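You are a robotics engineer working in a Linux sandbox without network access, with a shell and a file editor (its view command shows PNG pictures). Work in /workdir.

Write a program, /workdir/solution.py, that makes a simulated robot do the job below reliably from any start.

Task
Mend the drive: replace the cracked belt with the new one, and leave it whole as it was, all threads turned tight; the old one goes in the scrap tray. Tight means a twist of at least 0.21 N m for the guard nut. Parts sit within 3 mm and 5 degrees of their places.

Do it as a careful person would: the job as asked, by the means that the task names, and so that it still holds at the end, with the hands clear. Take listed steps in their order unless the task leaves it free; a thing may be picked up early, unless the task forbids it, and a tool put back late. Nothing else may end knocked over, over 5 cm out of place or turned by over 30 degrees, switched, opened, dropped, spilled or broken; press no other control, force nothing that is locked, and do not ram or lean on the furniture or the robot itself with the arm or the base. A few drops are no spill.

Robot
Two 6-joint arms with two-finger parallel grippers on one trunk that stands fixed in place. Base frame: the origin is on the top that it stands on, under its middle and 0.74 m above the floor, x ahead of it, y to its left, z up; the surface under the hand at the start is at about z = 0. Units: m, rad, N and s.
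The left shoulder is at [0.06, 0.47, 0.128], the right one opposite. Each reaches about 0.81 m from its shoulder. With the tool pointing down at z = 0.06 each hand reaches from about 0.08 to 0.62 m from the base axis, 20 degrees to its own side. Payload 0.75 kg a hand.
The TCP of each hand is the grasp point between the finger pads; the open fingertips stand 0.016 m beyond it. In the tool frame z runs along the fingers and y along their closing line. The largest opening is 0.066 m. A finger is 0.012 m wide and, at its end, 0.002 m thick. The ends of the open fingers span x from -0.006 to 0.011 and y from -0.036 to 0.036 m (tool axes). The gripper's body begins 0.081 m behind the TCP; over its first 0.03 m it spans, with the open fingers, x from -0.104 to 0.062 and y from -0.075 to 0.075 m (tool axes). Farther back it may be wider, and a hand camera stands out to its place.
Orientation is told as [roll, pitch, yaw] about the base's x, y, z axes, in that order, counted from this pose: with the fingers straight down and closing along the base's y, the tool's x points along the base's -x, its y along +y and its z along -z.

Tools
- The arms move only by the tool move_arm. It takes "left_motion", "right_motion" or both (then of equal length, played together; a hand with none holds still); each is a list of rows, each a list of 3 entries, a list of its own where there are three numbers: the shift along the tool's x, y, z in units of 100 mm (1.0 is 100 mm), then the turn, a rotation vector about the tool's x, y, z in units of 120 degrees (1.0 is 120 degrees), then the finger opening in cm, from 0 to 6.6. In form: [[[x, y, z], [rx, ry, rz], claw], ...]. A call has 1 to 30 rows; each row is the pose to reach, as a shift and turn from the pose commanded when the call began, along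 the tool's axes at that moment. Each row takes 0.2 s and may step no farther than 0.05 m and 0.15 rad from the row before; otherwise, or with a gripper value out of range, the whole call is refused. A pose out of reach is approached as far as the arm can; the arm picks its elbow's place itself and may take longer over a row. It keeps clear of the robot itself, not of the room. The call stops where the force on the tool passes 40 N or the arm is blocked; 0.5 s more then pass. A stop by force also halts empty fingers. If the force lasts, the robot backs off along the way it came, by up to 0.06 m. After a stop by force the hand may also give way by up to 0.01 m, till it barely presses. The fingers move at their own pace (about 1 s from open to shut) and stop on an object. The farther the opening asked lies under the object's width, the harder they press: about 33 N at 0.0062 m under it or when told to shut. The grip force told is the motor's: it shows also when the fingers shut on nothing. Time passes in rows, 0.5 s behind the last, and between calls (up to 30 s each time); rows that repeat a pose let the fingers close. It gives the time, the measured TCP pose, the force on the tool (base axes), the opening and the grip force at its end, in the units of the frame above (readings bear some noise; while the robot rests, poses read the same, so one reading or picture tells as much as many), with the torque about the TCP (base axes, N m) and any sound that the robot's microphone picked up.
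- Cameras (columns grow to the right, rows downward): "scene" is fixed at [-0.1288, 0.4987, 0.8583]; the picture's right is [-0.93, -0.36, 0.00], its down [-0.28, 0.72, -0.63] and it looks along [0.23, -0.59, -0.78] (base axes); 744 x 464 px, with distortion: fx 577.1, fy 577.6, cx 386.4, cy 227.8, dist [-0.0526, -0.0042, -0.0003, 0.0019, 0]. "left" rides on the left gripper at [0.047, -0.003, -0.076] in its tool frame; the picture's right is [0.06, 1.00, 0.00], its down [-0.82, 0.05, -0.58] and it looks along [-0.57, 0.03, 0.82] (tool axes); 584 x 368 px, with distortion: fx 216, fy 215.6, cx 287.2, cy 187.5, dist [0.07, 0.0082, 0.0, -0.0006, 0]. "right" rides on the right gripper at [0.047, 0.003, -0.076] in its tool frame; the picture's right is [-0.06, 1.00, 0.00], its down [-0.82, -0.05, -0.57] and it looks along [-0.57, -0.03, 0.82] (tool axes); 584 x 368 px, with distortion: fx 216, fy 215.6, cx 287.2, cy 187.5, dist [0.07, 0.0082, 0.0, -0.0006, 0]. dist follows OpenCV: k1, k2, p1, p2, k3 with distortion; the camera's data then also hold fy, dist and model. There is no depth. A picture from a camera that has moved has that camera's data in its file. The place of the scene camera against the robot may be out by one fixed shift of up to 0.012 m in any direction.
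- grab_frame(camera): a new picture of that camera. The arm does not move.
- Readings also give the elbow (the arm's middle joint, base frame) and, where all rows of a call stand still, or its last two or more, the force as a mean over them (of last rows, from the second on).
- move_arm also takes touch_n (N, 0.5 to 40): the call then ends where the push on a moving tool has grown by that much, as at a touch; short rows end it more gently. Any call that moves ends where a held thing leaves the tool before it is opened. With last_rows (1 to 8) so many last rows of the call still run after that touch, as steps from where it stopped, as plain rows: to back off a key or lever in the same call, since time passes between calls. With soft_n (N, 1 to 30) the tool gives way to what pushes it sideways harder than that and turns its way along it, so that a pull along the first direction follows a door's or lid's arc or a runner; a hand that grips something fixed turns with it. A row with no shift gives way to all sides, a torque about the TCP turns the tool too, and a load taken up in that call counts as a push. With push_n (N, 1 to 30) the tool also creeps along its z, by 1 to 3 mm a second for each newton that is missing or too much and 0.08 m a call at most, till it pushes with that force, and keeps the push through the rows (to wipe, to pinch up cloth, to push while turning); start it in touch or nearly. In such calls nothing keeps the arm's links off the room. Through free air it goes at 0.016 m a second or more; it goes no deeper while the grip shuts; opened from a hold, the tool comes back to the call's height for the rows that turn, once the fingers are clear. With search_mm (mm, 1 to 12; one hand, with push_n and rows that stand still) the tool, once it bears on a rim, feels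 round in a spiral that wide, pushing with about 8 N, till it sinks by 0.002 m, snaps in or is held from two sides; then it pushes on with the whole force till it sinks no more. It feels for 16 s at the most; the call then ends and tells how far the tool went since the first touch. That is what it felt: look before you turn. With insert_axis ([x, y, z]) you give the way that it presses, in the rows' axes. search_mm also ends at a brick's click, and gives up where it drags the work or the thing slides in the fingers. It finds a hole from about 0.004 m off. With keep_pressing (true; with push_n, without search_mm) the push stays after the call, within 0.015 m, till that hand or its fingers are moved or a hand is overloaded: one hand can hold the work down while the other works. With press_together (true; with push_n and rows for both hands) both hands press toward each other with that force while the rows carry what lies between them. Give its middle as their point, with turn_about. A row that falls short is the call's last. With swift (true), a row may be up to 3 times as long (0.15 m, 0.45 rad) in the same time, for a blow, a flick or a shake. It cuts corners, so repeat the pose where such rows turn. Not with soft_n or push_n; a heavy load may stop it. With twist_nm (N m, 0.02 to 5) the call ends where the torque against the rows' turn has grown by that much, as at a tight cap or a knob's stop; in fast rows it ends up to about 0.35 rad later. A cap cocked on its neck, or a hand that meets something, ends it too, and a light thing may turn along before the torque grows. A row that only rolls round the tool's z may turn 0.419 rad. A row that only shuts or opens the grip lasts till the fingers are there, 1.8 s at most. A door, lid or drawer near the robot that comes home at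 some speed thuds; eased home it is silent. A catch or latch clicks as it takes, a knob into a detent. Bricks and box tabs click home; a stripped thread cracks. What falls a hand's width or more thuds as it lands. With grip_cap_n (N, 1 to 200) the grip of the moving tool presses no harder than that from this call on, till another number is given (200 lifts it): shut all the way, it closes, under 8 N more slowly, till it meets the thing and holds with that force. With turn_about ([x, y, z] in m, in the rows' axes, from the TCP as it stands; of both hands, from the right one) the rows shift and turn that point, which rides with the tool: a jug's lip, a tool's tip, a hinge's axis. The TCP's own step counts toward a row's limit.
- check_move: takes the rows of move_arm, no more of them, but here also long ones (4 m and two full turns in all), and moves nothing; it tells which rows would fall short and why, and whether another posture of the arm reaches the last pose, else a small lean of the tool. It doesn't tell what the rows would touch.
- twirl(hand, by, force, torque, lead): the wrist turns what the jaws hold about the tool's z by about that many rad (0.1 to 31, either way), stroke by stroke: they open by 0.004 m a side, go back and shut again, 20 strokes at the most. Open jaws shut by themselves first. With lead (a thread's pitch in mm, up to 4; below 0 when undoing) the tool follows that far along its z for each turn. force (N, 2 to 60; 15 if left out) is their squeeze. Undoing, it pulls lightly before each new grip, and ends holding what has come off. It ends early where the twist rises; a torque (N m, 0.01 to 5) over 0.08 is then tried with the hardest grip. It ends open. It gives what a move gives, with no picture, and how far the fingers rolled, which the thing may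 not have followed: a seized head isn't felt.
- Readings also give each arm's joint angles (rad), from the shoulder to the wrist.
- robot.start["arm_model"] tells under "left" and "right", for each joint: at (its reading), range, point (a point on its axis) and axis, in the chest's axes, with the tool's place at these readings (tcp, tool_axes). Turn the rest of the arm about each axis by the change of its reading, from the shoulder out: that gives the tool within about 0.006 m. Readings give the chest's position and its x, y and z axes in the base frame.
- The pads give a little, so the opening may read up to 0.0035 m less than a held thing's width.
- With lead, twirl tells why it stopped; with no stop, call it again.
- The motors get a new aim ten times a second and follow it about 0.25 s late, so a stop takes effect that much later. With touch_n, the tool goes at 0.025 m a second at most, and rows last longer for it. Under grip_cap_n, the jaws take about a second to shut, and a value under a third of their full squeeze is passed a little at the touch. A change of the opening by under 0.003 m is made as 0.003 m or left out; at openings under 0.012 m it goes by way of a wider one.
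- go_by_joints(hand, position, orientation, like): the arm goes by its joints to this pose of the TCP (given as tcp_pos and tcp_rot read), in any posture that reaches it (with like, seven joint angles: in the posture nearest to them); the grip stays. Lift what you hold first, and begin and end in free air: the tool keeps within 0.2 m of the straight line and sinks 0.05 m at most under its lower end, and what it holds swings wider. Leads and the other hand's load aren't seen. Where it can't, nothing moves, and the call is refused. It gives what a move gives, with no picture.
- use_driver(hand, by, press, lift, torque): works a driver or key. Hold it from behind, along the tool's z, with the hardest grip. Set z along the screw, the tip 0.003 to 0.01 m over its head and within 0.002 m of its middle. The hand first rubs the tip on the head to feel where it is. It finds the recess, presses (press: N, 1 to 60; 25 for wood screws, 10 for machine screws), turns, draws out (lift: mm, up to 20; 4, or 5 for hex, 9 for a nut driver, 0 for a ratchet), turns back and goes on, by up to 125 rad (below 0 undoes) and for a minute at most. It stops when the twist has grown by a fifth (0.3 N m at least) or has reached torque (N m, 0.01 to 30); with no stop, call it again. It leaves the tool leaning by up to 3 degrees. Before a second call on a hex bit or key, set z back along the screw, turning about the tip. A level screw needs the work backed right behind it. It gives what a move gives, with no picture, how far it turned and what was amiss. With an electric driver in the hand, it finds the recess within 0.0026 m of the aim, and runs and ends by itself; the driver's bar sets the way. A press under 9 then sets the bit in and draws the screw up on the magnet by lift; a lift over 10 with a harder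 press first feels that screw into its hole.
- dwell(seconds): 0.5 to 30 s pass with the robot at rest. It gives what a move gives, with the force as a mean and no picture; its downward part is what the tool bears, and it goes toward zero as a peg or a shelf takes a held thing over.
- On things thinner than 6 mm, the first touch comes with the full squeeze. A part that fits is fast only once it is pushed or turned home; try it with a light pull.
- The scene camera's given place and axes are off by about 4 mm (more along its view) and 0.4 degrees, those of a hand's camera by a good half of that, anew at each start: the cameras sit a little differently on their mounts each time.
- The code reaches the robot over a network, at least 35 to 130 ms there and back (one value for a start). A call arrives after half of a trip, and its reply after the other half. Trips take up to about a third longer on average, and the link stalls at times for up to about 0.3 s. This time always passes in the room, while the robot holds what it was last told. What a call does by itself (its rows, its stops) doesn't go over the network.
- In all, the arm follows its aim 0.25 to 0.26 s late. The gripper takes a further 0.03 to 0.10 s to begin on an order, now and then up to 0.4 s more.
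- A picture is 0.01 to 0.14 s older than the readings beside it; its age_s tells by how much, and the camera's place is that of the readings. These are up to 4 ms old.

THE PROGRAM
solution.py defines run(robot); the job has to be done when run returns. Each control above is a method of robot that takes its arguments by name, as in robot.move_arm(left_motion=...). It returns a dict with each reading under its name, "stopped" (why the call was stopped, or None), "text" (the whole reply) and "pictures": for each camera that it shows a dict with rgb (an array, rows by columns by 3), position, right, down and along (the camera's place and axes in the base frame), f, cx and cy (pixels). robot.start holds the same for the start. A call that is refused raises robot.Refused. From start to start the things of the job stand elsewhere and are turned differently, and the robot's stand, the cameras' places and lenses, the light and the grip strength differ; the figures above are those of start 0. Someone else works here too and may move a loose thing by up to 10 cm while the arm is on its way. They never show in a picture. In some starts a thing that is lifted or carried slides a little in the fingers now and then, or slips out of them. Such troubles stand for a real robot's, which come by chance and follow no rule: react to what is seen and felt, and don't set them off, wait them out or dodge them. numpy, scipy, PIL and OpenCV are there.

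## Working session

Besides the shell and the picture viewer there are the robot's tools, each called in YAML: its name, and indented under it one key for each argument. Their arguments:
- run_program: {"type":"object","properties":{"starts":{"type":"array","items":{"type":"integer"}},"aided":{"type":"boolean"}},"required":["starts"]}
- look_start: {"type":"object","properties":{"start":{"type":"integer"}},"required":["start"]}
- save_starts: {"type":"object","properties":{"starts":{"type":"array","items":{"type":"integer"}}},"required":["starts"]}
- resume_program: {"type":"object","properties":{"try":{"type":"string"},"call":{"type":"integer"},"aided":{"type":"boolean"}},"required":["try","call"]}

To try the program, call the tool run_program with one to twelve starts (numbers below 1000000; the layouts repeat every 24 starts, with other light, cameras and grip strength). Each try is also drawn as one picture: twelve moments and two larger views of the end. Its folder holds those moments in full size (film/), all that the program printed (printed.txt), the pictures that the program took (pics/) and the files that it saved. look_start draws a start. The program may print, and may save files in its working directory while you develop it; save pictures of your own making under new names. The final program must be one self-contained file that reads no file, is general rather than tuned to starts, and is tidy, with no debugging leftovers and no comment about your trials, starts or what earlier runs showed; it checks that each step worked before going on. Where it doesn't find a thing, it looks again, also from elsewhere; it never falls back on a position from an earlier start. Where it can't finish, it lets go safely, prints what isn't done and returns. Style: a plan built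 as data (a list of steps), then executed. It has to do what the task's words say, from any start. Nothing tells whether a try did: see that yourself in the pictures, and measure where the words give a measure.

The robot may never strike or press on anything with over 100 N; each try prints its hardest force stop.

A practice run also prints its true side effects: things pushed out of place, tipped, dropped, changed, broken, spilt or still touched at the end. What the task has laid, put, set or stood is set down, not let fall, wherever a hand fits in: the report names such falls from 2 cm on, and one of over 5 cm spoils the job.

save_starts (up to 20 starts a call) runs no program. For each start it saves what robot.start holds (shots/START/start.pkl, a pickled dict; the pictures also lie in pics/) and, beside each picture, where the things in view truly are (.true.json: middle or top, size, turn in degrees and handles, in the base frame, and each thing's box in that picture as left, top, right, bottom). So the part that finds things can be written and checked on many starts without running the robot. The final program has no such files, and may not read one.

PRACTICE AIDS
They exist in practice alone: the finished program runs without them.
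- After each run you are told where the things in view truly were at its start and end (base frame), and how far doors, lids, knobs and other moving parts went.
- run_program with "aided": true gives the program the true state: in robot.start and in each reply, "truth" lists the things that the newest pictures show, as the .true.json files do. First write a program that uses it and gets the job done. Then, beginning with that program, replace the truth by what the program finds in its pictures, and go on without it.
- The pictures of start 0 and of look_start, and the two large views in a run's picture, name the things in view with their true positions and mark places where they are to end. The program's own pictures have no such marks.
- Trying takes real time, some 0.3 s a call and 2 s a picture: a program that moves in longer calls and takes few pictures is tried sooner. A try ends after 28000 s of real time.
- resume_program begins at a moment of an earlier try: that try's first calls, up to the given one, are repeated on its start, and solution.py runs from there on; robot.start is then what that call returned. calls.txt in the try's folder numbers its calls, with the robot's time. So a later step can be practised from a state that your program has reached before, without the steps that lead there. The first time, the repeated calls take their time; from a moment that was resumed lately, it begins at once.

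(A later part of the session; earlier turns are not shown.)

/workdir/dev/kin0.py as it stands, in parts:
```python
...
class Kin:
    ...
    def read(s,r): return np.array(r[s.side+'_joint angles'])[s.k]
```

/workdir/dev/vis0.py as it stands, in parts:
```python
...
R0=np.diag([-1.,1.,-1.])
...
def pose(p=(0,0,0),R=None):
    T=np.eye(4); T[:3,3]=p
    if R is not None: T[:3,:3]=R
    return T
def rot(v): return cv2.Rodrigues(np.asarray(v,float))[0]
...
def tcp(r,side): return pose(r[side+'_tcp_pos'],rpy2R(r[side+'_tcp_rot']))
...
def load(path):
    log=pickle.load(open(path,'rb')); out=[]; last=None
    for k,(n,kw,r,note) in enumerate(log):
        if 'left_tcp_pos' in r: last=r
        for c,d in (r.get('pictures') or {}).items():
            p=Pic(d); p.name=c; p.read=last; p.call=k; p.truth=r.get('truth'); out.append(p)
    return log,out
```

```bash
cd /workdir; cat > dev/t7.py <<'EOF'
import sys; sys.path.insert(0,'/workdir/dev')
from vis0 import *; from kin0 import *
for s in (0,2,5):
  log=pickle.load(open(f'/workdir/runs/005_start{s}/log.pkl','rb')); st=log[0][2]
  for side in ('left','right'):
    K=Kin(st,side); C=pose(st[side+'_tcp_pos'],R0); rows=[]
    for n,kw,r,note in log[1:]:
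        if side+'_motion' not in kw: continue
        a=kw[side+'_motion'][-1]; C=C@pose(np.array(a[0])/10,rot(np.array(a[1])*np.radians(120)))
        q0=K.read(r); q=K.ik(tcp(r,side),q0); qc=K.ik(C,q); J=K.fk(q)[1]
        tau=J.T@np.r_[r[side+'_wrist_force'],r[side+'_torque']]
        rows.append(np.r_[q,qc-q,tau,q0])
    A=np.array(rows)
    if len(A)<20: 
        print((A[:,6:12]*1000).round(0)); continue
    print(s,side)
    for j in range(6):
        c=np.polyfit(A[:,12+j],A[:,6+j],1); print(' j',j,'k %.1f'%(1/c[0]),'off %.1f'%(c[1]*1000),'res %.1f'%(1000*np.std(A[:,6+j]-np.polyval(c,A[:,12+j]))),'lag range',(np.percentile(A[:,6+j],[2,15,85,98])*1000).round(0),'tau',np.percentile(A[:,12+j],[2,15,85,98]).round(2))
    if s==0:
        for k in range(16,70): print(((A[k,:6]-A[15,:6])*1000).round(1),((A[k,18:]-A[15,18:])*1000).round(0),((A[k,:6]+A[k,6:12]-A[15,:6])*1000).round(1),A[k,12:18].round(2))
EOF
python3 dev/t7.py
```

```text
0 left
 j 0 k -301.7 off -4.1 res 3.1 lag range [-11.  -7.  -1.   1.] tau [-0.31 -0.18  0.17  0.28]
 j 1 k 271.0 off -5.2 res 9.7 lag range [-26. -12.   6.  11.] tau [-0.53 -0.18  0.48  0.97]
 j 2 k -212.4 off 4.9 res 3.6 lag range [-10.  -2.  12.  15.] tau [-1.95 -1.39  1.44  2.14]
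 j 3 k 822.0 off 4.8 res 1.0 lag range [3. 4. 6. 7.] tau [-0.23 -0.12  0.12  0.18]
 j 4 k 560.8 off -13.1 res 4.5 lag range [-23. -17.  -9.  -3.] tau [-1.2  -0.79  0.62  1.23]
 j 5 k -43.6 off -2.5 res 3.8 lag range [-11.  -6.   1.   4.] tau [-0.05 -0.02  0.02  0.04]
[-6.6  3.3 -6.8  0.7  5.2 -8.7] [-7.  2. -7.  0.  3. -7.] [-16.    5.1  -4.8   6.8  -4.  -15. ] [0.21 0.27 1.51 0.13 0.57 0.01]
[-9.5  1.9 -6.4  0.4  5.4 -9.6] [-11.   3.  -7.   0.   5. -11.] [-19.6   5.8  -5.5   6.9  -4.  -18.6] [0.15 0.37 1.51 0.11 0.53 0.03]
[-16.1   2.2  -6.7   0.4   5.3 -16.2] [-18.   3.  -7.   0.   5. -16.] [-23.1   6.6  -6.2   6.9  -4.1 -22.1] [ 0.19  0.51  1.41  0.11  0.4  -0.02]
[-20.4   1.3  -6.3   0.4   5.7 -20.5] [-21.   3.  -9.   0.   5. -21.] [-26.6   7.3  -6.9   6.9  -4.1 -25.6] [0.06 0.31 1.3  0.07 0.43 0.02]
[-23.9   2.4  -7.6   0.4   5.9 -24. ] [-25.   3.  -9.   0.   7. -25.] [-33.6   8.8  -8.3   7.   -4.2 -32.7] [-0.21  0.17  0.74 -0.21  0.21 -0.02]
[-30.2   2.6  -8.1   0.5   6.1 -32.3] [-32.   3.  -9.   0.   7. -34.] [-40.7  10.4  -9.9   7.1  -4.3 -39.7] [ 0.01 -0.03  1.18 -0.01  0.54  0.01]
[-31.5   2.5  -8.7   2.4   6.2 -33.8] [-32.   3. -11.   0.   7. -34.] [-37.2   9.6  -9.1   7.1  -4.2 -36.2] [-0.04  0.06  1.28 -0.04  0.62  0.  ]
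[-31.5   2.4  -9.3   2.4   6.9 -33.8] [-32.   3. -11.   0.   7. -34.] [-33.6   8.8  -8.3   7.   -4.2 -32.7] [0.03 0.18 0.86 0.02 0.28 0.03]
[-29.2   2.6  -9.8   2.4   7.2 -31.5] [-28.   3. -11.   1.   8. -30.] [-30.1   8.1  -7.6   7.   -4.1 -29.2] [-0.26  0.39  1.46 -0.21  0.52  0.01]
[-21.3   2.8 -11.    2.4   8.3 -23.6] [-21.   3. -12.   1.   8. -23.] [-26.6   7.3  -6.9   6.9  -4.1 -25.6] [-0.2   0.39  1.24 -0.21  0.35  0.  ]
[-17.3   3.9 -11.7   2.9   9.8 -19.7] [-16.   3. -12.   1.   8. -16.] [-19.6   5.8  -5.5   6.9  -4.  -18.6] [-0.32  0.29  1.17 -0.27  0.34  0.  ]
[-11.3   4.  -12.1   2.9  10.2 -13.7] [-11.   3. -12.   1.  10. -11.] [-12.5   4.4  -4.1   6.8  -3.9 -11.5] [ 0.    0.19  0.12 -0.01 -0.23 -0.01]
[ -1.2   4.4 -12.2   2.9   9.9  -3.6] [  0.   3. -12.   1.  10.  -4.] [-5.4  3.  -2.7  6.7 -3.8 -4.4] [-0.13 -0.05 -0.6  -0.11 -0.36  0.01]
[  0.2   4.2 -11.6   2.9   9.6  -2.2] [  0.   3. -12.   1.  10.  -2.] [ 1.8  1.6 -1.5  6.7 -3.7  2.8] [-0.31 -0.18 -0.26 -0.22 -0.11  0.01]
[  8.2   3.4 -11.2   2.8  10.1   5.8] [  8.   3. -12.   1.  10.   7.] [ 8.9  0.3 -0.2  6.6 -3.6  9.9] [-0.16 -0.11 -0.64 -0.17 -0.38 -0.05]
[  9.9   3.5 -10.9   0.9  10.4   7.7] [  8.   3. -12.   1.  10.   7.] [ 5.3  1.  -0.8  6.6 -3.7  6.3] [-0.06 -0.14 -0.46 -0.02 -0.37  0.01]
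[  5.    3.3 -11.1   0.9  10.7   2.8] [  5.   3. -12.   1.  10.   3.] [-1.8  2.3 -2.1  6.7 -3.8 -0.8] [ 0.15 -0.03 -0.34  0.09 -0.34 -0.01]
[ -5.3   4.7 -12.1   2.6  11.7  -7.7] [ -6.   3. -12.   1.  10.  -6.] [-12.5   4.4  -4.1   6.8  -3.9 -11.5] [ 0.03 -0.14  0.44  0.02  0.29  0.03]
[ -6.5   4.7 -12.    1.6  12.1  -6.8] [ -7.   3. -12.   1.  10.  -7.] [-13.3   1.2  -1.1   6.8  -3.7 -12.3] [ 0.02 -0.25 -0.89  0.04 -0.41  0.05]
[ -6.9   4.5 -11.2   1.6  11.4  -7.2] [ -7.   3. -11.   1.  10.  -9.] [-14.   -2.1   1.9   6.8  -3.5 -13.1] [-0.12 -0.28 -1.15 -0.07 -0.56  0.03]
[ -7.5   3.9 -10.4   1.6  11.1  -7.8] [ -9.   3. -11.   1.  10.  -9.] [-14.8  -5.3   4.9   6.8  -3.2 -13.9] [-0.09 -0.11 -1.46 -0.05 -0.96  0.05]
[-8.4  3.9 -5.6  2.2 11.5 -8.8] [-9.  3. -5.  1. 10. -9.] [-15.6  -8.5   7.9   6.8  -3.  -14.7] [ 0.29 -0.22 -1.59  0.2  -0.97  0.01]
[-11.5   1.7   2.5   1.8  10.9 -11.9] [-13.   2.   1.   1.  10. -13.] [-17.3 -15.   13.8   6.9  -2.5 -16.3] [ 0.21  0.05 -1.59  0.12 -1.13 -0.02]
[-12.9  -4.2   7.5   2.7  11.4 -13.3] [-13.  -4.   7.   1.  10. -13.] [-18.9 -21.5  19.7   6.9  -1.9 -17.9] [ 0.05 -0.18 -1.97 -0.01 -1.26 -0.03]
[-12.8  -4.9   8.5   1.7  11.4 -13.1] [-13.  -5.   7.   1.  12. -13.] [-18.1 -18.2  16.8   6.9  -2.2 -17.1] [ 0.13 -0.05 -1.19  0.07 -0.85  0.01]
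[-13.2  -5.1   8.7   1.7  11.5 -13.5] [-13.  -5.   7.   1.  12. -13.] [-17.3 -15.   13.8   6.9  -2.5 -16.3] [ 0.17  0.06 -0.27  0.08 -0.32 -0.04]
[-13.9  -5.4   8.6   2.7  11.5 -14.3] [-13.  -5.   7.   1.  12. -13.] [-16.4 -11.8  10.9   6.9  -2.7 -15.5] [ 0.17  0.48  0.38  0.13 -0.17 -0.03]
[-13.8  -5.1   8.    2.7  11.8 -14.3] [-14.  -5.   7.   1.  12. -13.] [-15.6  -8.5   7.9   6.8  -3.  -14.7] [ 0.26  0.17  0.38  0.15  0.03 -0.02]
[-12.5  -4.8   2.4   1.2  12.4 -12.8] [-14.  -5.   1.   1.  12. -13.] [-14.   -2.1   1.9   6.8  -3.5 -13.1] [0.02 0.49 1.38 0.02 0.45 0.01]
[-13.7  -3.6  -2.7   2.9  11.6 -14.1] [-14.  -4.  -4.   1.  12. -13.] [-12.5   4.4  -4.1   6.8  -3.9 -11.5] [0.17 0.3  1.49 0.13 0.78 0.02]
[-11.6   2.   -8.9   1.6  11.5 -13.9] [-13.   2.  -9.   1.  12. -13.] [-10.9  10.8 -10.1   6.8  -4.3  -9.9] [0.16 0.23 1.6  0.12 0.87 0.02]
[-10.    7.3 -15.1   1.6  12.5 -12.3] [-11.   7. -16.   1.  12. -11.] [ -9.4  17.3 -16.2   6.8  -4.7  -8.4] [-0.19  0.04  1.4  -0.16  0.81 -0.02]
[ -7.5  13.3 -19.4   1.9  11.7  -9.8] [ -9.  14. -19.   1.  12.  -9.] [ -7.9  23.7 -22.3   6.8  -5.   -6.9] [ 0.13  0.24  1.62  0.07  0.93 -0.  ]
[ -6.7  14.7 -21.7   1.9  12.6  -9.1] [ -7.  14. -23.   1.  12.  -9.] [ -8.6  20.5 -19.3   6.8  -4.8  -7.6] [-0.23  0.1   1.12 -0.22  0.63 -0.03]
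[ -6.7  14.7 -21.7   1.9  12.6  -9.1] [ -7.  16. -23.   1.  12.  -9.] [-10.2  14.1 -13.2   6.8  -4.5  -9.2] [ 0.08 -0.15 -0.28  0.05  0.   -0.03]
[ -7.3  14.3 -16.9   3.1  12.1  -9.8] [ -7.  14. -18.   1.  12.  -9.] [-12.5   4.4  -4.1   6.8  -3.9 -11.5] [ 0.21 -0.06 -1.22  0.13 -0.71 -0.01]
[ -7.5  14.  -16.4   2.2  12.1  -7.9] [ -9.  14. -18.   1.  12.  -9.] [-12.5   4.   -7.    6.8  -0.5 -11.5] [ 0.07  0.21 -0.35  0.02 -0.53 -0.01]
[-10.   14.4 -16.    2.8  13.3 -10.4] [ -9.  14. -18.   1.  14.  -9.] [-12.4   3.6 -10.    6.8   2.9 -11.5] [ 0.06  0.09 -0.51  0.03 -0.59  0.01]
[-10.   14.4 -16.3   2.8  13.6 -10.4] [ -9.  14. -18.   1.  14.  -9.] [-12.4   3.2 -13.    6.8   6.2 -11.5] [-0.04  0.13 -0.39 -0.05 -0.51  0.01]
[ -9.   15.1 -17.7   2.   21.8  -9.4] [ -9.  14. -18.   1.  21.  -9.] [-12.4   2.8 -16.    6.8   9.6 -11.5] [0.06 0.43 0.78 0.06 0.   0.02]
[ -9.1  14.  -22.    2.7  29.1  -9.7] [ -9.  14. -23.   1.  29.  -9.] [-12.4   2.1 -22.    6.8  16.4 -11.5] [ 0.08  0.48  0.92  0.07  0.08 -0.02]
[ -8.8  13.8 -22.8   2.   31.4  -9.4] [ -9.  14. -23.   1.  31.  -9.] [-12.3   1.4 -28.1   6.8  23.1 -11.5] [ 0.16  0.62  0.9   0.12 -0.02 -0.01]
[ -8.8  13.7 -23.4   2.   32.   -9.4] [ -9.  14. -25.   1.  33.  -9.] [-12.3   1.7 -25.1   6.8  19.8 -11.5] [ 0.05  0.61  0.38  0.05 -0.27  0.  ]
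[ -8.9  13.3 -23.7   2.   32.7  -9.5] [ -9.  14. -25.   1.  33.  -9.] [-12.4   2.1 -22.    6.8  16.4 -11.5] [ 0.1   0.44  0.16  0.03 -0.28  0.02]
[ -8.8  13.6 -24.6   2.   33.4  -9.4] [ -9.  12. -25.   1.  33.  -9.] [-12.4   2.4 -19.    6.8  13.  -11.5] [ 0.05  0.13 -0.33  0.03 -0.28  0.01]
[ -9.6  12.7 -23.8   3.   30.  -10.2] [ -9.  12. -25.   1.  29.  -9.] [-12.4   2.8 -16.    6.8   9.6 -11.5] [ 0.08 -0.17 -0.72  0.03 -0.19 -0.03]
[ -9.6  11.  -18.9   2.7  22.7 -10.1] [ -9.  12. -21.   1.  22.  -9.] [-12.4   3.6 -10.    6.8   2.9 -11.5] [ 0.07 -0.27 -1.35  0.04 -0.53  0.03]
[ -9.1  13.6 -19.    2.4  19.2  -9.5] [ -9.  12. -19.   1.  19.  -9.] [-12.5   4.4  -4.1   6.8  -3.9 -11.5] [ 0.21 -0.01 -1.35  0.15 -0.67 -0.  ]
[ -8.   12.5 -12.3   1.8  11.7 -10.3] [ -9.  12. -12.   1.  12.  -9.] [-12.5   5.2   1.8   6.8 -10.7 -11.5] [ 0.13 -0.29 -1.36  0.13 -0.5   0.02]
[ -8.7  12.6  -6.    3.1   2.8 -11.1] [-9. 12. -7.  1.  3. -9.] [-12.5   6.2   7.7   6.8 -17.5 -11.5] [ 0.08 -0.57 -1.43  0.03 -0.33 -0.  ]
[ -8.1  12.1   1.2   1.8  -1.4 -10.3] [-9. 12.  0.  1. -2. -9.] [-12.6   7.1  13.6   6.8 -24.3 -11.5] [ 0.05 -0.47 -1.42  0.01 -0.41  0.02]
[ -8.2  11.8   1.8   1.8  -1.7 -10.4] [-9. 12.  1.  1. -2. -9.] [-12.6   6.6  10.6   6.8 -20.9 -11.5] [ 0.2  -0.45 -1.37  0.14 -0.39  0.03]
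[ -7.9  11.5   2.5   1.8  -2.  -10.1] [-9. 12.  1.  1. -2. -9.] [-12.5   5.7   4.8   6.8 -14.1 -11.5] [ 0.06  0.25 -0.29  0.01 -0.43 -0.01]
[-11.5  11.2   1.3   4.3   3.8 -12.1] [-11.  12.   0.   1.   3. -11.] [-12.5   4.4  -4.1   6.8  -3.9 -11.5] [0.11 0.7  1.12 0.1  0.03 0.02]
[[-15. -12.  15.   4. -12. -19.]
 [  1.  14.  -7.   3. -13. -10.]
 [  2.  15. -12.   3. -10.  -0.]
 [  5.  16. -15.   2.  -2.   4.]
 [ -3. -34.  13.   6. -15.  -3.]
 [ -2.   3.   3.   8. -14.  -2.]]
[[  2. -20.  22.   0.  -8.   2.]
 [  4.   6.  -2.   3. -11.  -5.]
 [  2.   8.  -4.   3. -13.   3.]
 [  1.  15. -24.   3.   4.   5.]
 [ -7. -38.  12.   5. -14.   5.]
 [  1.   3.  -5.   5.  -8.   4.]]
2 right
 j 0 k -166.7 off -1.3 res 2.6 lag range [-6. -4.  1.  4.] tau [-0.36 -0.18  0.15  0.28]
 j 1 k 88.7 off 0.4 res 9.3 lag range [-26. -10.  11.  15.] tau [-0.65 -0.28  0.5   0.8 ]
 j 2 k -188.7 off 7.6 res 3.0 lag range [-7. -1. 15. 19.] tau [-2.14 -1.49  1.67  2.01]
 j 3 k -875.4 off 2.3 res 1.2 lag range [-1.  2.  4.  4.] tau [-0.23 -0.12  0.11  0.14]
 j 4 k 558.7 off -17.9 res 4.1 lag range [-26. -22. -14.  -8.] tau [-1.32 -0.82  0.73  1.16]
 j 5 k -26.8 off -1.4 res 3.8 lag range [-8. -5.  2.  7.] tau [-0.04 -0.02  0.02  0.04]
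5 left
 j 0 k -134.9 off -2.8 res 3.0 lag range [-13.  -6.   0.   2.] tau [-0.31 -0.1   0.16  0.31]
 j 1 k -391.3 off 1.3 res 11.5 lag range [-25. -11.  14.  18.] tau [-0.42 -0.23  0.42  0.78]
 j 2 k -195.5 off 1.6 res 3.4 lag range [-7. -4.  9. 12.] tau [-1.79 -1.3   1.2   1.83]
 j 3 k 326.2 off 4.3 res 1.5 lag range [3. 3. 5. 9.] tau [-0.21 -0.1   0.13  0.2 ]
 j 4 k 691.1 off -11.0 res 4.0 lag range [-19. -14.  -8.  -3.] tau [-1.22 -0.7   0.6   1.05]
 j 5 k -8.4 off -1.3 res 5.4 lag range [-19.  -7.   4.   7.] tau [-0.04 -0.02  0.03  0.04]
[[-11. -22.  24.   4. -10.  -9.]
 [ -5.   4.  -5.   7. -12. -15.]
 [  3.   6.  -8.   3. -15.   1.]
 [  2.   2.   0.   2. -13.   4.]
 [ -7. -42.  19.   7. -17.   2.]
 [ -0.   1.   2.   4. -13.   5.]]
```

```bash
cd /workdir; ls; ls dev runs; cat dev/lib0.py; cat dev/vis0.py
```

```text
dev
pics
runs
shots
solution.py
start0
dev:
edge0.py
fit005.pkl
kin0.py
lib0.py
mont.py
t1.py
t2.py
t3.py
t4.py
t5.py
t6.py
t7.py
top.py
vis0.py

runs:
002_start1
004_start0
005_start0
005_start2
005_start5
import numpy as np, time, pickle
from scipy.spatial.transform import Rotation as Rot
np.set_printoptions(suppress=True,linewidth=200)
R0=np.diag([-1.,1.,-1.])
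def rpy2R(r): return Rot.from_euler('xyz',r).as_matrix()@R0
def R2rpy(R): return Rot.from_matrix(R@R0).as_euler('xyz')
class Log:
    def __init__(s,robot): s.r=robot; s.start=robot.start; s.Refused=robot.Refused; s.log=[('start',{},robot.start,None)]; s.note=None; s.last=robot.start
    def __getattr__(s,n):
        f=getattr(s.r,n)
        def g(**kw):
            r=f(**kw); s.log.append((n,kw,r,s.note)); s.note=None
            if 'left_tcp_pos' in r: s.last=r
            return r
        return g
    def save(s): pickle.dump(s.log,open('log.pkl','wb'))
class Arm:
    def __init__(s,robot,side):
        s.r=robot; s.side=side; s.sync(); s.claw=s.last[side+'_finger_gap']*100
        s.claw=min(s.claw,6.6)
    @property
    def last(s): return s.r.last
    def pose(s): return np.array(s.last[s.side+'_tcp_pos']),rpy2R(s.last[s.side+'_tcp_rot'])
    def sync(s): s.p,s.R=s.pose()
    def show(s,tag=''):
        q,Q=s.pose()
        print(s.side,tag,s.p.round(4),'err',((q-s.p)*1000).round(1),np.degrees(Rot.from_matrix(Q@s.R.T).as_rotvec()).round(1),'F',s.last[s.side+'_wrist_force'],'T',s.last[s.side+'_torque'],'gap',s.last[s.side+'_finger_gap'],s.last[s.side+'_gripper_force'],'stop',s.last['stopped'],'t',s.last['clock'])
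    def go(s,p,rpy=None,claw=None,step=0.04,hold=0,**kw):
        p=np.array(p,float); R=s.R if rpy is None else (rpy2R(rpy) if np.ndim(rpy)==1 else rpy)
        if claw is not None: s.claw=claw
        d=s.R.T@(p-s.p); rv=Rot.from_matrix(s.R.T@R).as_rotvec()
        n=int(max(1,np.ceil(np.linalg.norm(d)/step),np.ceil(np.linalg.norm(rv)/0.14)))
        rows=[[list(d*k/n*10),list(rv*k/n/np.radians(120)),s.claw] for k in range(1,n+1)]
        rows+=[rows[-1]]*hold
        s.r.note=(s.side,p,R)
        s.r.move_arm(**{s.side+'_motion':rows},**kw)
        s.p,s.R=p,R
        s.show('go')
        return s.last
    def pic(s): return s.r.grab_frame(camera=s.side)
def run(robot):
    r=Log(robot)
    try: main(r)
    finally: r.save()
import numpy as np, cv2, pickle
from scipy.spatial.transform import Rotation as Rot
from scipy import ndimage
np.set_printoptions(suppress=True,linewidth=200)
R0=np.diag([-1.,1.,-1.])
def rpy2R(r): return Rot.from_euler('xyz',r).as_matrix()@R0
def pose(p=(0,0,0),R=None):
    T=np.eye(4); T[:3,3]=p
    if R is not None: T[:3,:3]=R
    return T
def rot(v): return cv2.Rodrigues(np.asarray(v,float))[0]
def rotvec(R): return Rot.from_matrix(R[:3,:3]).as_rotvec()
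def flat(x,y,yaw,z=0): return pose((x,y,z),rot([0,0,yaw]))
def inv(T): return pose(-T[:3,:3].T@T[:3,3],T[:3,:3].T)
def apply(T,P): return np.asarray(P)@T[:3,:3].T+T[:3,3]
def nudge(T,d): return pose(T[:3,3]+d[:3],rot(d[3:])@T[:3,:3])
def diff(A,B): return np.r_[A[:3,3]-B[:3,3],rotvec(A[:3,:3]@B[:3,:3].T)]
def unit(v): return v/np.maximum(np.linalg.norm(v,axis=-1,keepdims=True),1e-12)
def tcp(r,side): return pose(r[side+'_tcp_pos'],rpy2R(r[side+'_tcp_rot']))
class Pic:
    def __init__(s,d):
        s.rgb=np.asarray(d['rgb']); s.h,s.w=s.rgb.shape[:2]
        u,_,v=np.linalg.svd(np.array([d['right'],d['down'],d['along']]).T)
        s.told=pose(d['position'],u@v); s.T=s.told.copy()
        s.K=np.array([[d['f'],0,d['cx']],[0,d.get('fy',d['f']),d['cy']],[0,0,1]]); s.dist=np.array(d.get('dist',[0]*5),float)
        img=cv2.GaussianBlur(s.rgb.astype(np.float32),(0,0),0.6)
        px=img.reshape(-1,3)[::7]; lo=px.min(1); 
        s.white=np.median(px[lo>=np.percentile(lo,88)],0)
        s.img=img/s.white
    def project(s,P,T=None):
        Q=apply(inv(s.T if T is None else T),P); z=np.maximum(Q[...,2],1e-4)
        x,y=Q[...,0]/z,Q[...,1]/z; r=x*x+y*y; k1,k2,p1,p2,k3=s.dist
        rc=np.minimum(r,3.0)
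        g=1+rc*(k1+rc*(k2+rc*k3))
        return np.stack([s.K[0,0]*(x*g+2*p1*x*y+p2*(rc+2*x*x))+s.K[0,2],s.K[1,1]*(y*g+p1*(rc+2*y*y)+2*p2*x*y)+s.K[1,2]],-1)
    def rays(s,uv):
        uv=np.asarray(uv,float)
        xy=cv2.undistortPointsIter(uv.reshape(-1,1,2),s.K,s.dist,None,None,(3,20,1e-7))[:,0]
        return unit(np.c_[xy,np.ones(len(xy))]@s.T[:3,:3].T).reshape(uv.shape[:-1]+(3,))
    def onplane(s,uv,z):
        d=s.rays(uv); return s.T[:3,3]+d*((z-s.T[2,3])/d[...,2:])
    def sample(s,uv,img=None):
        uv=uv.astype(np.float32)
        return cv2.remap(s.img if img is None else img,uv[...,0],uv[...,1],cv2.INTER_CUBIC,borderMode=cv2.BORDER_REPLICATE)
def load(path):
    log=pickle.load(open(path,'rb')); out=[]; last=None
    for k,(n,kw,r,note) in enumerate(log):
        if 'left_tcp_pos' in r: last=r
        for c,d in (r.get('pictures') or {}).items():
            p=Pic(d); p.name=c; p.read=last; p.call=k; p.truth=r.get('truth'); out.append(p)
    return log,out
```

```bash
cd /workdir; cat dev/edge0.py; cat dev/kin0.py
```

```text
from vis0 import *
YELLOW,BLACK,BLUE,METAL,RED,GREEN,TABLE,NAVY=range(8)
def ramp(x,a,b): return np.clip((x-a)/(b-a),0,1)
def paints(c):
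    r,g,b=c[...,0],c[...,1],c[...,2]; hi=c.max(-1)+.02; lum=c.mean(-1); sat=(c.max(-1)-c.min(-1))/hi
    yellow=ramp((np.minimum(r,g)-b)/hi,.2,.42)*ramp(hi,.33,.5)
    red=ramp((r-np.maximum(g,b))/hi,.25,.45)*ramp(hi,.1,.2)
    green=ramp((g-np.maximum(r,b))/hi,.15,.33)*ramp(hi,.1,.2)
    blue=ramp((b-r)/hi,.2,.4)*ramp(hi,.15,.3)
    black=ramp(hi,.58,.42)*ramp(c.max(-1)-c.min(-1),.4,.25)
    light=ramp(lum,.3,.5)*ramp(sat,.45,.25)
    return np.stack([yellow,black,np.maximum(blue,black),light,red,green,light,np.maximum(blue,black)],-1)
ALIKE=[{BLACK,BLUE,NAVY},{METAL,TABLE}]
SAME=np.eye(8,dtype=bool)
for grp in ALIKE:
    for a in grp: SAME[a,list(grp)]=True
from scipy.spatial import ConvexHull
def box(x0,x1,y0,y1,z0,z1,paint,edges=True,bevel=0):
    V=[]
    for x,sx in((x0,1),(x1,-1)):
        for y,sy in ((y0,1),(y1,-1)):
            for z,sz in ((z0,1),(z1,-1)):
                V+=[np.array([x,y,z])+bevel*np.array([sx,sy,sz])*k for k in ((1-np.eye(3)) if bevel else [0])]
    return (np.array(V),paint,edges)
def disc(x,r,z0,z1,paint,n=32,edges=True,y=0,turn=0,r1=None):
    a=np.arange(n)*2*np.pi/n+turn; k=(1+np.pi**2/(3*n*n)) if n>8 else 1
    return (np.vstack([np.c_[x+k*q*np.cos(a),y+k*q*np.sin(a),np.full(n,z)] for q,z in((r,z0),(r if r1 is None else r1,z1))]),paint,edges)
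class Shape:
    def __init__(s,solids,like=None):
        s.V=np.vstack([q[0] for q in solids]); s.paint=np.array([q[1] for q in solids])
        if like is not None: s.X=s.V[like.ab[:,0]]*(1-like.t)+s.V[like.ab[:,1]]*like.t; return
        planes=[];s.first=[];S=[];v0=0
        for k,(V,paint,edges) in enumerate(solids):
            h=ConvexHull(V); eq=h.equations
            same=(np.abs(eq[:,None]-eq[None]).max(-1)<1e-6).argmax(1); keep,face=np.unique(same,return_inverse=True)
            f0=len(planes); s.first.append(f0); planes+=list(eq[keep])
            for i,nb in enumerate(h.neighbors if edges else []):
                for c,j in enumerate(nb):
                    if face[i]<face[j]:
                        a,b=np.delete(h.simplices[i],c); m=max(1,int(round(np.linalg.norm(V[a]-V[b])/.002)))
                        S+=[(v0+a,v0+b,(t+.5)/m,f0+face[i],f0+face[j],k) for t in range(m)]
            v0+=len(V)
        planes=np.array(planes); s.N=planes[:,:3]; s.D=-planes[:,3]; S=np.array(S).reshape(-1,6)
        s.ab=S[:,:2].astype(int); s.t=S[:,2:3]; s.f=S[:,3:5].astype(int); s.own=S[:,5].astype(int)
        A,B=s.V[s.ab[:,0]],s.V[s.ab[:,1]]; s.X=A+(B-A)*s.t; s.tan=unit(B-A)
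    def cast(s,o,d):
        den=(d@s.N.T).astype(np.float32); den[np.abs(den)<1e-9]=1e-9
        t=(s.D-s.N@o).astype(np.float32)/den
        a=np.maximum.reduceat(np.where(den<0,t,-9),s.first,axis=1); b=np.minimum.reduceat(np.where(den>0,t,9),s.first,axis=1)
        a=np.where((a<b)&(a>0),a,np.inf); k=a.argmin(1)
        return a[np.arange(len(a)),k],s.paint[k]
def cast(parts,o,d):
    best=np.full(len(d),np.inf); paint=np.full(len(d),TABLE)
    for sh,T in parts:
        I=inv(T); t,p=sh.cast(apply(I,o),d@I[:3,:3].T); m=t<best; best[m]=t[m]; paint[m]=p[m]
    return best,paint
def finger_mask(p,M,gap,grow=3):
    m=np.zeros((p.h,p.w),np.uint8)
    wedge=np.array([[9.3,0,16.4],[-.4,0,16.4],[9.3,2.1,16.4],[-.4,2.1,16.4],[22.7,31,-50],[22.7,6,-50],[-29,8,-62],[-29,31,-62]])/1000
    root=np.array([[x,y,z] for x,z in((31.5,-52),(-29,-62),(30,-66)) for y in (6,60)])/1000
    for sg in (-1,1):
        for H in (wedge,root):
            H=(H+[0,gap/2,0])*[1,sg,1]; i,j=np.triu_indices(len(H),1)
            P=np.linspace(H[i],H[j],8).reshape(-1,3)
            cv2.fillConvexPoly(m,cv2.convexHull(p.project(P,M).round().astype(np.int32)),1)
    return cv2.dilate(m,cv2.getStructuringElement(cv2.MORPH_ELLIPSE,(2*grow+1,)*2))>0
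def outline(p,parts,mask,use=None):
    """visible outline samples: part index, sample index, uv, normal, paint inside and outside"""
    o=p.T[:3,3]; out=[]
    for k,(sh,T) in enumerate(parts):
        if use is not None and k not in use: continue
        front=sh.N@apply(inv(T),o)>sh.D
        i=np.nonzero(front[sh.f[:,0]]!=front[sh.f[:,1]])[0]
        X=apply(T,sh.X[i]); u=p.project(X)
        ok=((X-o)@p.T[:3,2]>.02)&(u[:,0]>4)&(u[:,0]<p.w-5)&(u[:,1]>4)&(u[:,1]<p.h-5)
        ok[ok]=~mask[u[ok,1].astype(int),u[ok,0].astype(int)]
        i,X,u=i[ok],X[ok],u[ok]
        t=p.project(X+1e-4*sh.tan[i]@T[:3,:3].T)-u; step=np.linalg.norm(t,axis=1)*20; t=unit(t); n=np.c_[t[:,1],-t[:,0]]
        away=p.project(X+1e-4*(sh.N[sh.f[i,0]]+sh.N[sh.f[i,1]])@T[:3,:3].T)-u
        n*=np.where((n*away).sum(1)<0,-1,1)[:,None]
        out.append(np.c_[np.full(len(i),k),i,X,u,n,sh.paint[sh.own[i]],step])
    A=np.vstack(out)
    if not len(A): return None
    X,u,n,paint=A[:,2:5],A[:,5:7],A[:,7:9],A[:,9].astype(int); dist=np.linalg.norm(X-o,axis=1)
    t,_=cast(parts,o,unit(X-o)); ok=t>dist-.0006
    A,X,u,n,paint=A[ok],X[ok],u[ok],n[ok],paint[ok]
    if not len(A): return None
    side=cast(parts,o,p.rays(np.vstack([u+k*n for k in(-2,.5,2.5)])))[1].reshape(3,-1)
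    ok=SAME[paint,side[0]]&~SAME[paint,side[1]]&~SAME[paint,side[2]]
    A=A[ok]
    return dict(part=A[:,0].astype(int),i=A[:,1].astype(int),X=A[:,2:5],u=A[:,5:7],n=A[:,7:9],paint=A[:,9].astype(int),out=side[1][ok],w=np.minimum(A[:,10]/3,1))
def find(p,u,n,paint,L,mask):
    ss=np.arange(-L-3,L+3.01,.5); uv=u[:,None]+ss[None,:,None]*n[:,None]
    c=p.sample(uv); r=np.arange(len(u))
    m=paints(c)[r,:,paint]
    hid=(p.sample(uv,mask.astype(np.float32))>.5)|(uv[...,0]<1)|(uv[...,0]>p.w-2)|(uv[...,1]<1)|(uv[...,1]>p.h-2)
    g=np.linalg.norm(c[:,7:-5]-c[:,5:-7],axis=-1)
    sc=np.minimum(g,.3)*m[:,2:-10]*(1-m[:,10:-2])*~hid[:,6:-6]*(1-.4*(ss[6:-6]/L)**2)+.05*g*(m[:,2:-10]>.5)*(m[:,10:-2]<.5)*~hid[:,6:-6]
    k=sc.argmax(1)+6; best=sc.max(1)
    d=unit(c[r,k+4]-c[r,k-4]); gr=np.maximum(((c[:,2:]-c[:,:-2])*d[:,None]).sum(-1),0)
    kk=np.clip(k[:,None]+np.arange(-3,4),1,len(ss)-2); k=kk[r,np.take_along_axis(gr,kk-1,1).argmax(1)]
    kk=np.clip(k[:,None]+np.arange(-3,4),1,len(ss)-2); w=np.take_along_axis(gr,kk-1,1); w=np.maximum(w-.5*w.max(1,keepdims=True),0)
    s=(w*ss[kk]).sum(1)/(w.sum(1)+1e-9)
    return s,ramp(best,.02,.08)
def coarse(p,E,mask,R=44):
    if not hasattr(p,'pm'): p.pm=paints(p.img)
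    pad=R+12; P=np.pad(np.where(mask[...,None],np.nan,p.pm),((pad,pad),(pad,pad),(0,0)),constant_values=np.nan)
    sh=np.arange(-R,R+1,2); DU,DV=np.meshgrid(sh,sh); sc=0
    sel=slice(None,None,max(1,len(E['u'])//250))
    u,n,pt=E['u'][sel],E['n'][sel],E['paint'][sel]
    for k in (3,7):
        a=(u-k*n).round().astype(int)+pad; b=(u+k*n).round().astype(int)+pad
        v=P[a[:,1,None,None]+DV,a[:,0,None,None]+DU,pt[:,None,None]]-P[b[:,1,None,None]+DV,b[:,0,None,None]+DU,pt[:,None,None]]
        sc=sc+np.nan_to_num(v,nan=.2).mean(0)/2
    sc=sc-.1*(DU**2+DV**2)/R**2; k=sc.argmax()
    return np.array([DU.flat[k],DV.flat[k]]),sc.flat[k]
def jac(p,X,n,about):
    u=p.project(X); G=np.stack([((p.project(X+e*1e-5)-u)*n).sum(1)/1e-5 for e in np.eye(3)],1)
    return np.c_[G,np.cross(X-about,G)]
def draw(p,E,s=None,ok=None,z=2):
    im=cv2.resize(p.rgb,None,fx=z,fy=z,interpolation=cv2.INTER_CUBIC)
    for k,u in enumerate(E['u']):
        col=(255,0,255) if s is None else ((0,0,255) if ok[k]<.3 else (0,255,0) if abs(s[k])<.6 else (255,0,0))
        cv2.circle(im,tuple((((u+.5)*z-.5)*16).round().astype(int)),12,col,-1,cv2.LINE_AA,4)
    return im
MOUNT={'left':pose([0.04719,-0.0026,-0.07558],rot([-0.49021,-0.46185,1.45885])),'right':pose([0.04699,0.00281,-0.07522],rot([-0.46841,-0.49783,1.57458]))}
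def finger_lines(gap):
    g=np.array([9.35,-0.02,16.38,-0.39,2.07,18.7,22.07,-21.09,5.75])/1000
    A=np.array([g[0],g[1],g[2]]); B=np.array([g[3],g[1],g[2]]); A2=A+[0,g[4],0]; C=np.array([g[5],g[6],-0.03]); Dd=np.array([g[7],g[8],-0.04])
    out=[]
    for sg in (-1,1):
        for (P,Q,n,lo,hi) in [(A,B,6,.2,.8),(C,A2,16,.15,.92),(B,Dd,16,.08,.9)]:
            t=np.linspace(lo,hi,n)[:,None]; X=P+(Q-P)*t; X[:,1]=sg*(X[:,1]+gap/2); d=(Q-P)*[1,sg,1]
            out.append(np.c_[X,np.tile(unit(d),(n,1)),np.full(n,sg)])
    return np.vstack(out)
def fit_mount(pics,side):
    m=np.zeros(6); sig=np.r_[[.002]*3,[.004]*3]
    for L in (20,12,6,3,2,2):
        H=np.diag(1/sig**2); b=-m/sig**2; rs=[]
        for p in pics:
            keep=p.T; p.T=nudge(MOUNT[side],m); X=finger_lines(p.read[side+'_finger_gap'])
            u=p.project(X[:,:3]); t=unit(p.project(X[:,:3]+1e-4*X[:,3:6])-u); n=np.c_[t[:,1],-t[:,0]]*-X[:,6:7]
            s,ok=find(p,u,n,np.full(len(u),BLACK),L,np.zeros((p.h,p.w),bool)); J=-jac(p,X[:,:3],n,p.T[:3,3]); p.T=keep
            w=ok/(1+(s/(L/3))**2)/.3**2; H+=J.T@(J*w[:,None]); b+=J.T@(w*s); rs+=list(s[ok>.5])
        m+=np.linalg.solve(H,b)
    return nudge(MOUNT[side],m),m,np.median(np.abs(rs))
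from vis0 import *
class Kin:
    def __init__(s,start,side):
        m=start['arm_model'][side]; k=[0,1,3,4,5,6]; s.k=k; c=np.array([0,0,.128])
        s.at=np.array(m['at'])[k]; s.pt=np.array(m['point'])[k]+c; s.ax=unit(np.array(m['axis'])[k]); s.range=np.array(m['range'])[k]
        u,_,v=np.linalg.svd(np.array(m['tool_axes']).T); s.T0=pose(np.array(m['tcp'])+c,u@v); s.side=side
    def fk(s,q):
        T=np.eye(4); P=[];A=[]
        for a,p,d in zip(s.ax,s.pt,q-s.at):
            P.append(apply(T,p)); A.append(T[:3,:3]@a); R=rot(a*d); T=T@pose(p-R@p,R)
        T=T@s.T0; P,A=np.array(P),np.array(A)
        return T,np.c_[np.cross(A,T[:3,3]-P),A].T,P
    def ik(s,T,q):
        q=np.array(q,float)
        for _ in range(30):
            F,J,_=s.fk(q); e=diff(T,F); d=np.linalg.solve(J.T@J+1e-6*np.eye(6),J.T@e); q+=d*min(1,.4/np.abs(d).max())
            if np.abs(e).max()<1e-6: break
        return q
    def read(s,r): return np.array(r[s.side+'_joint angles'])[s.k]
```

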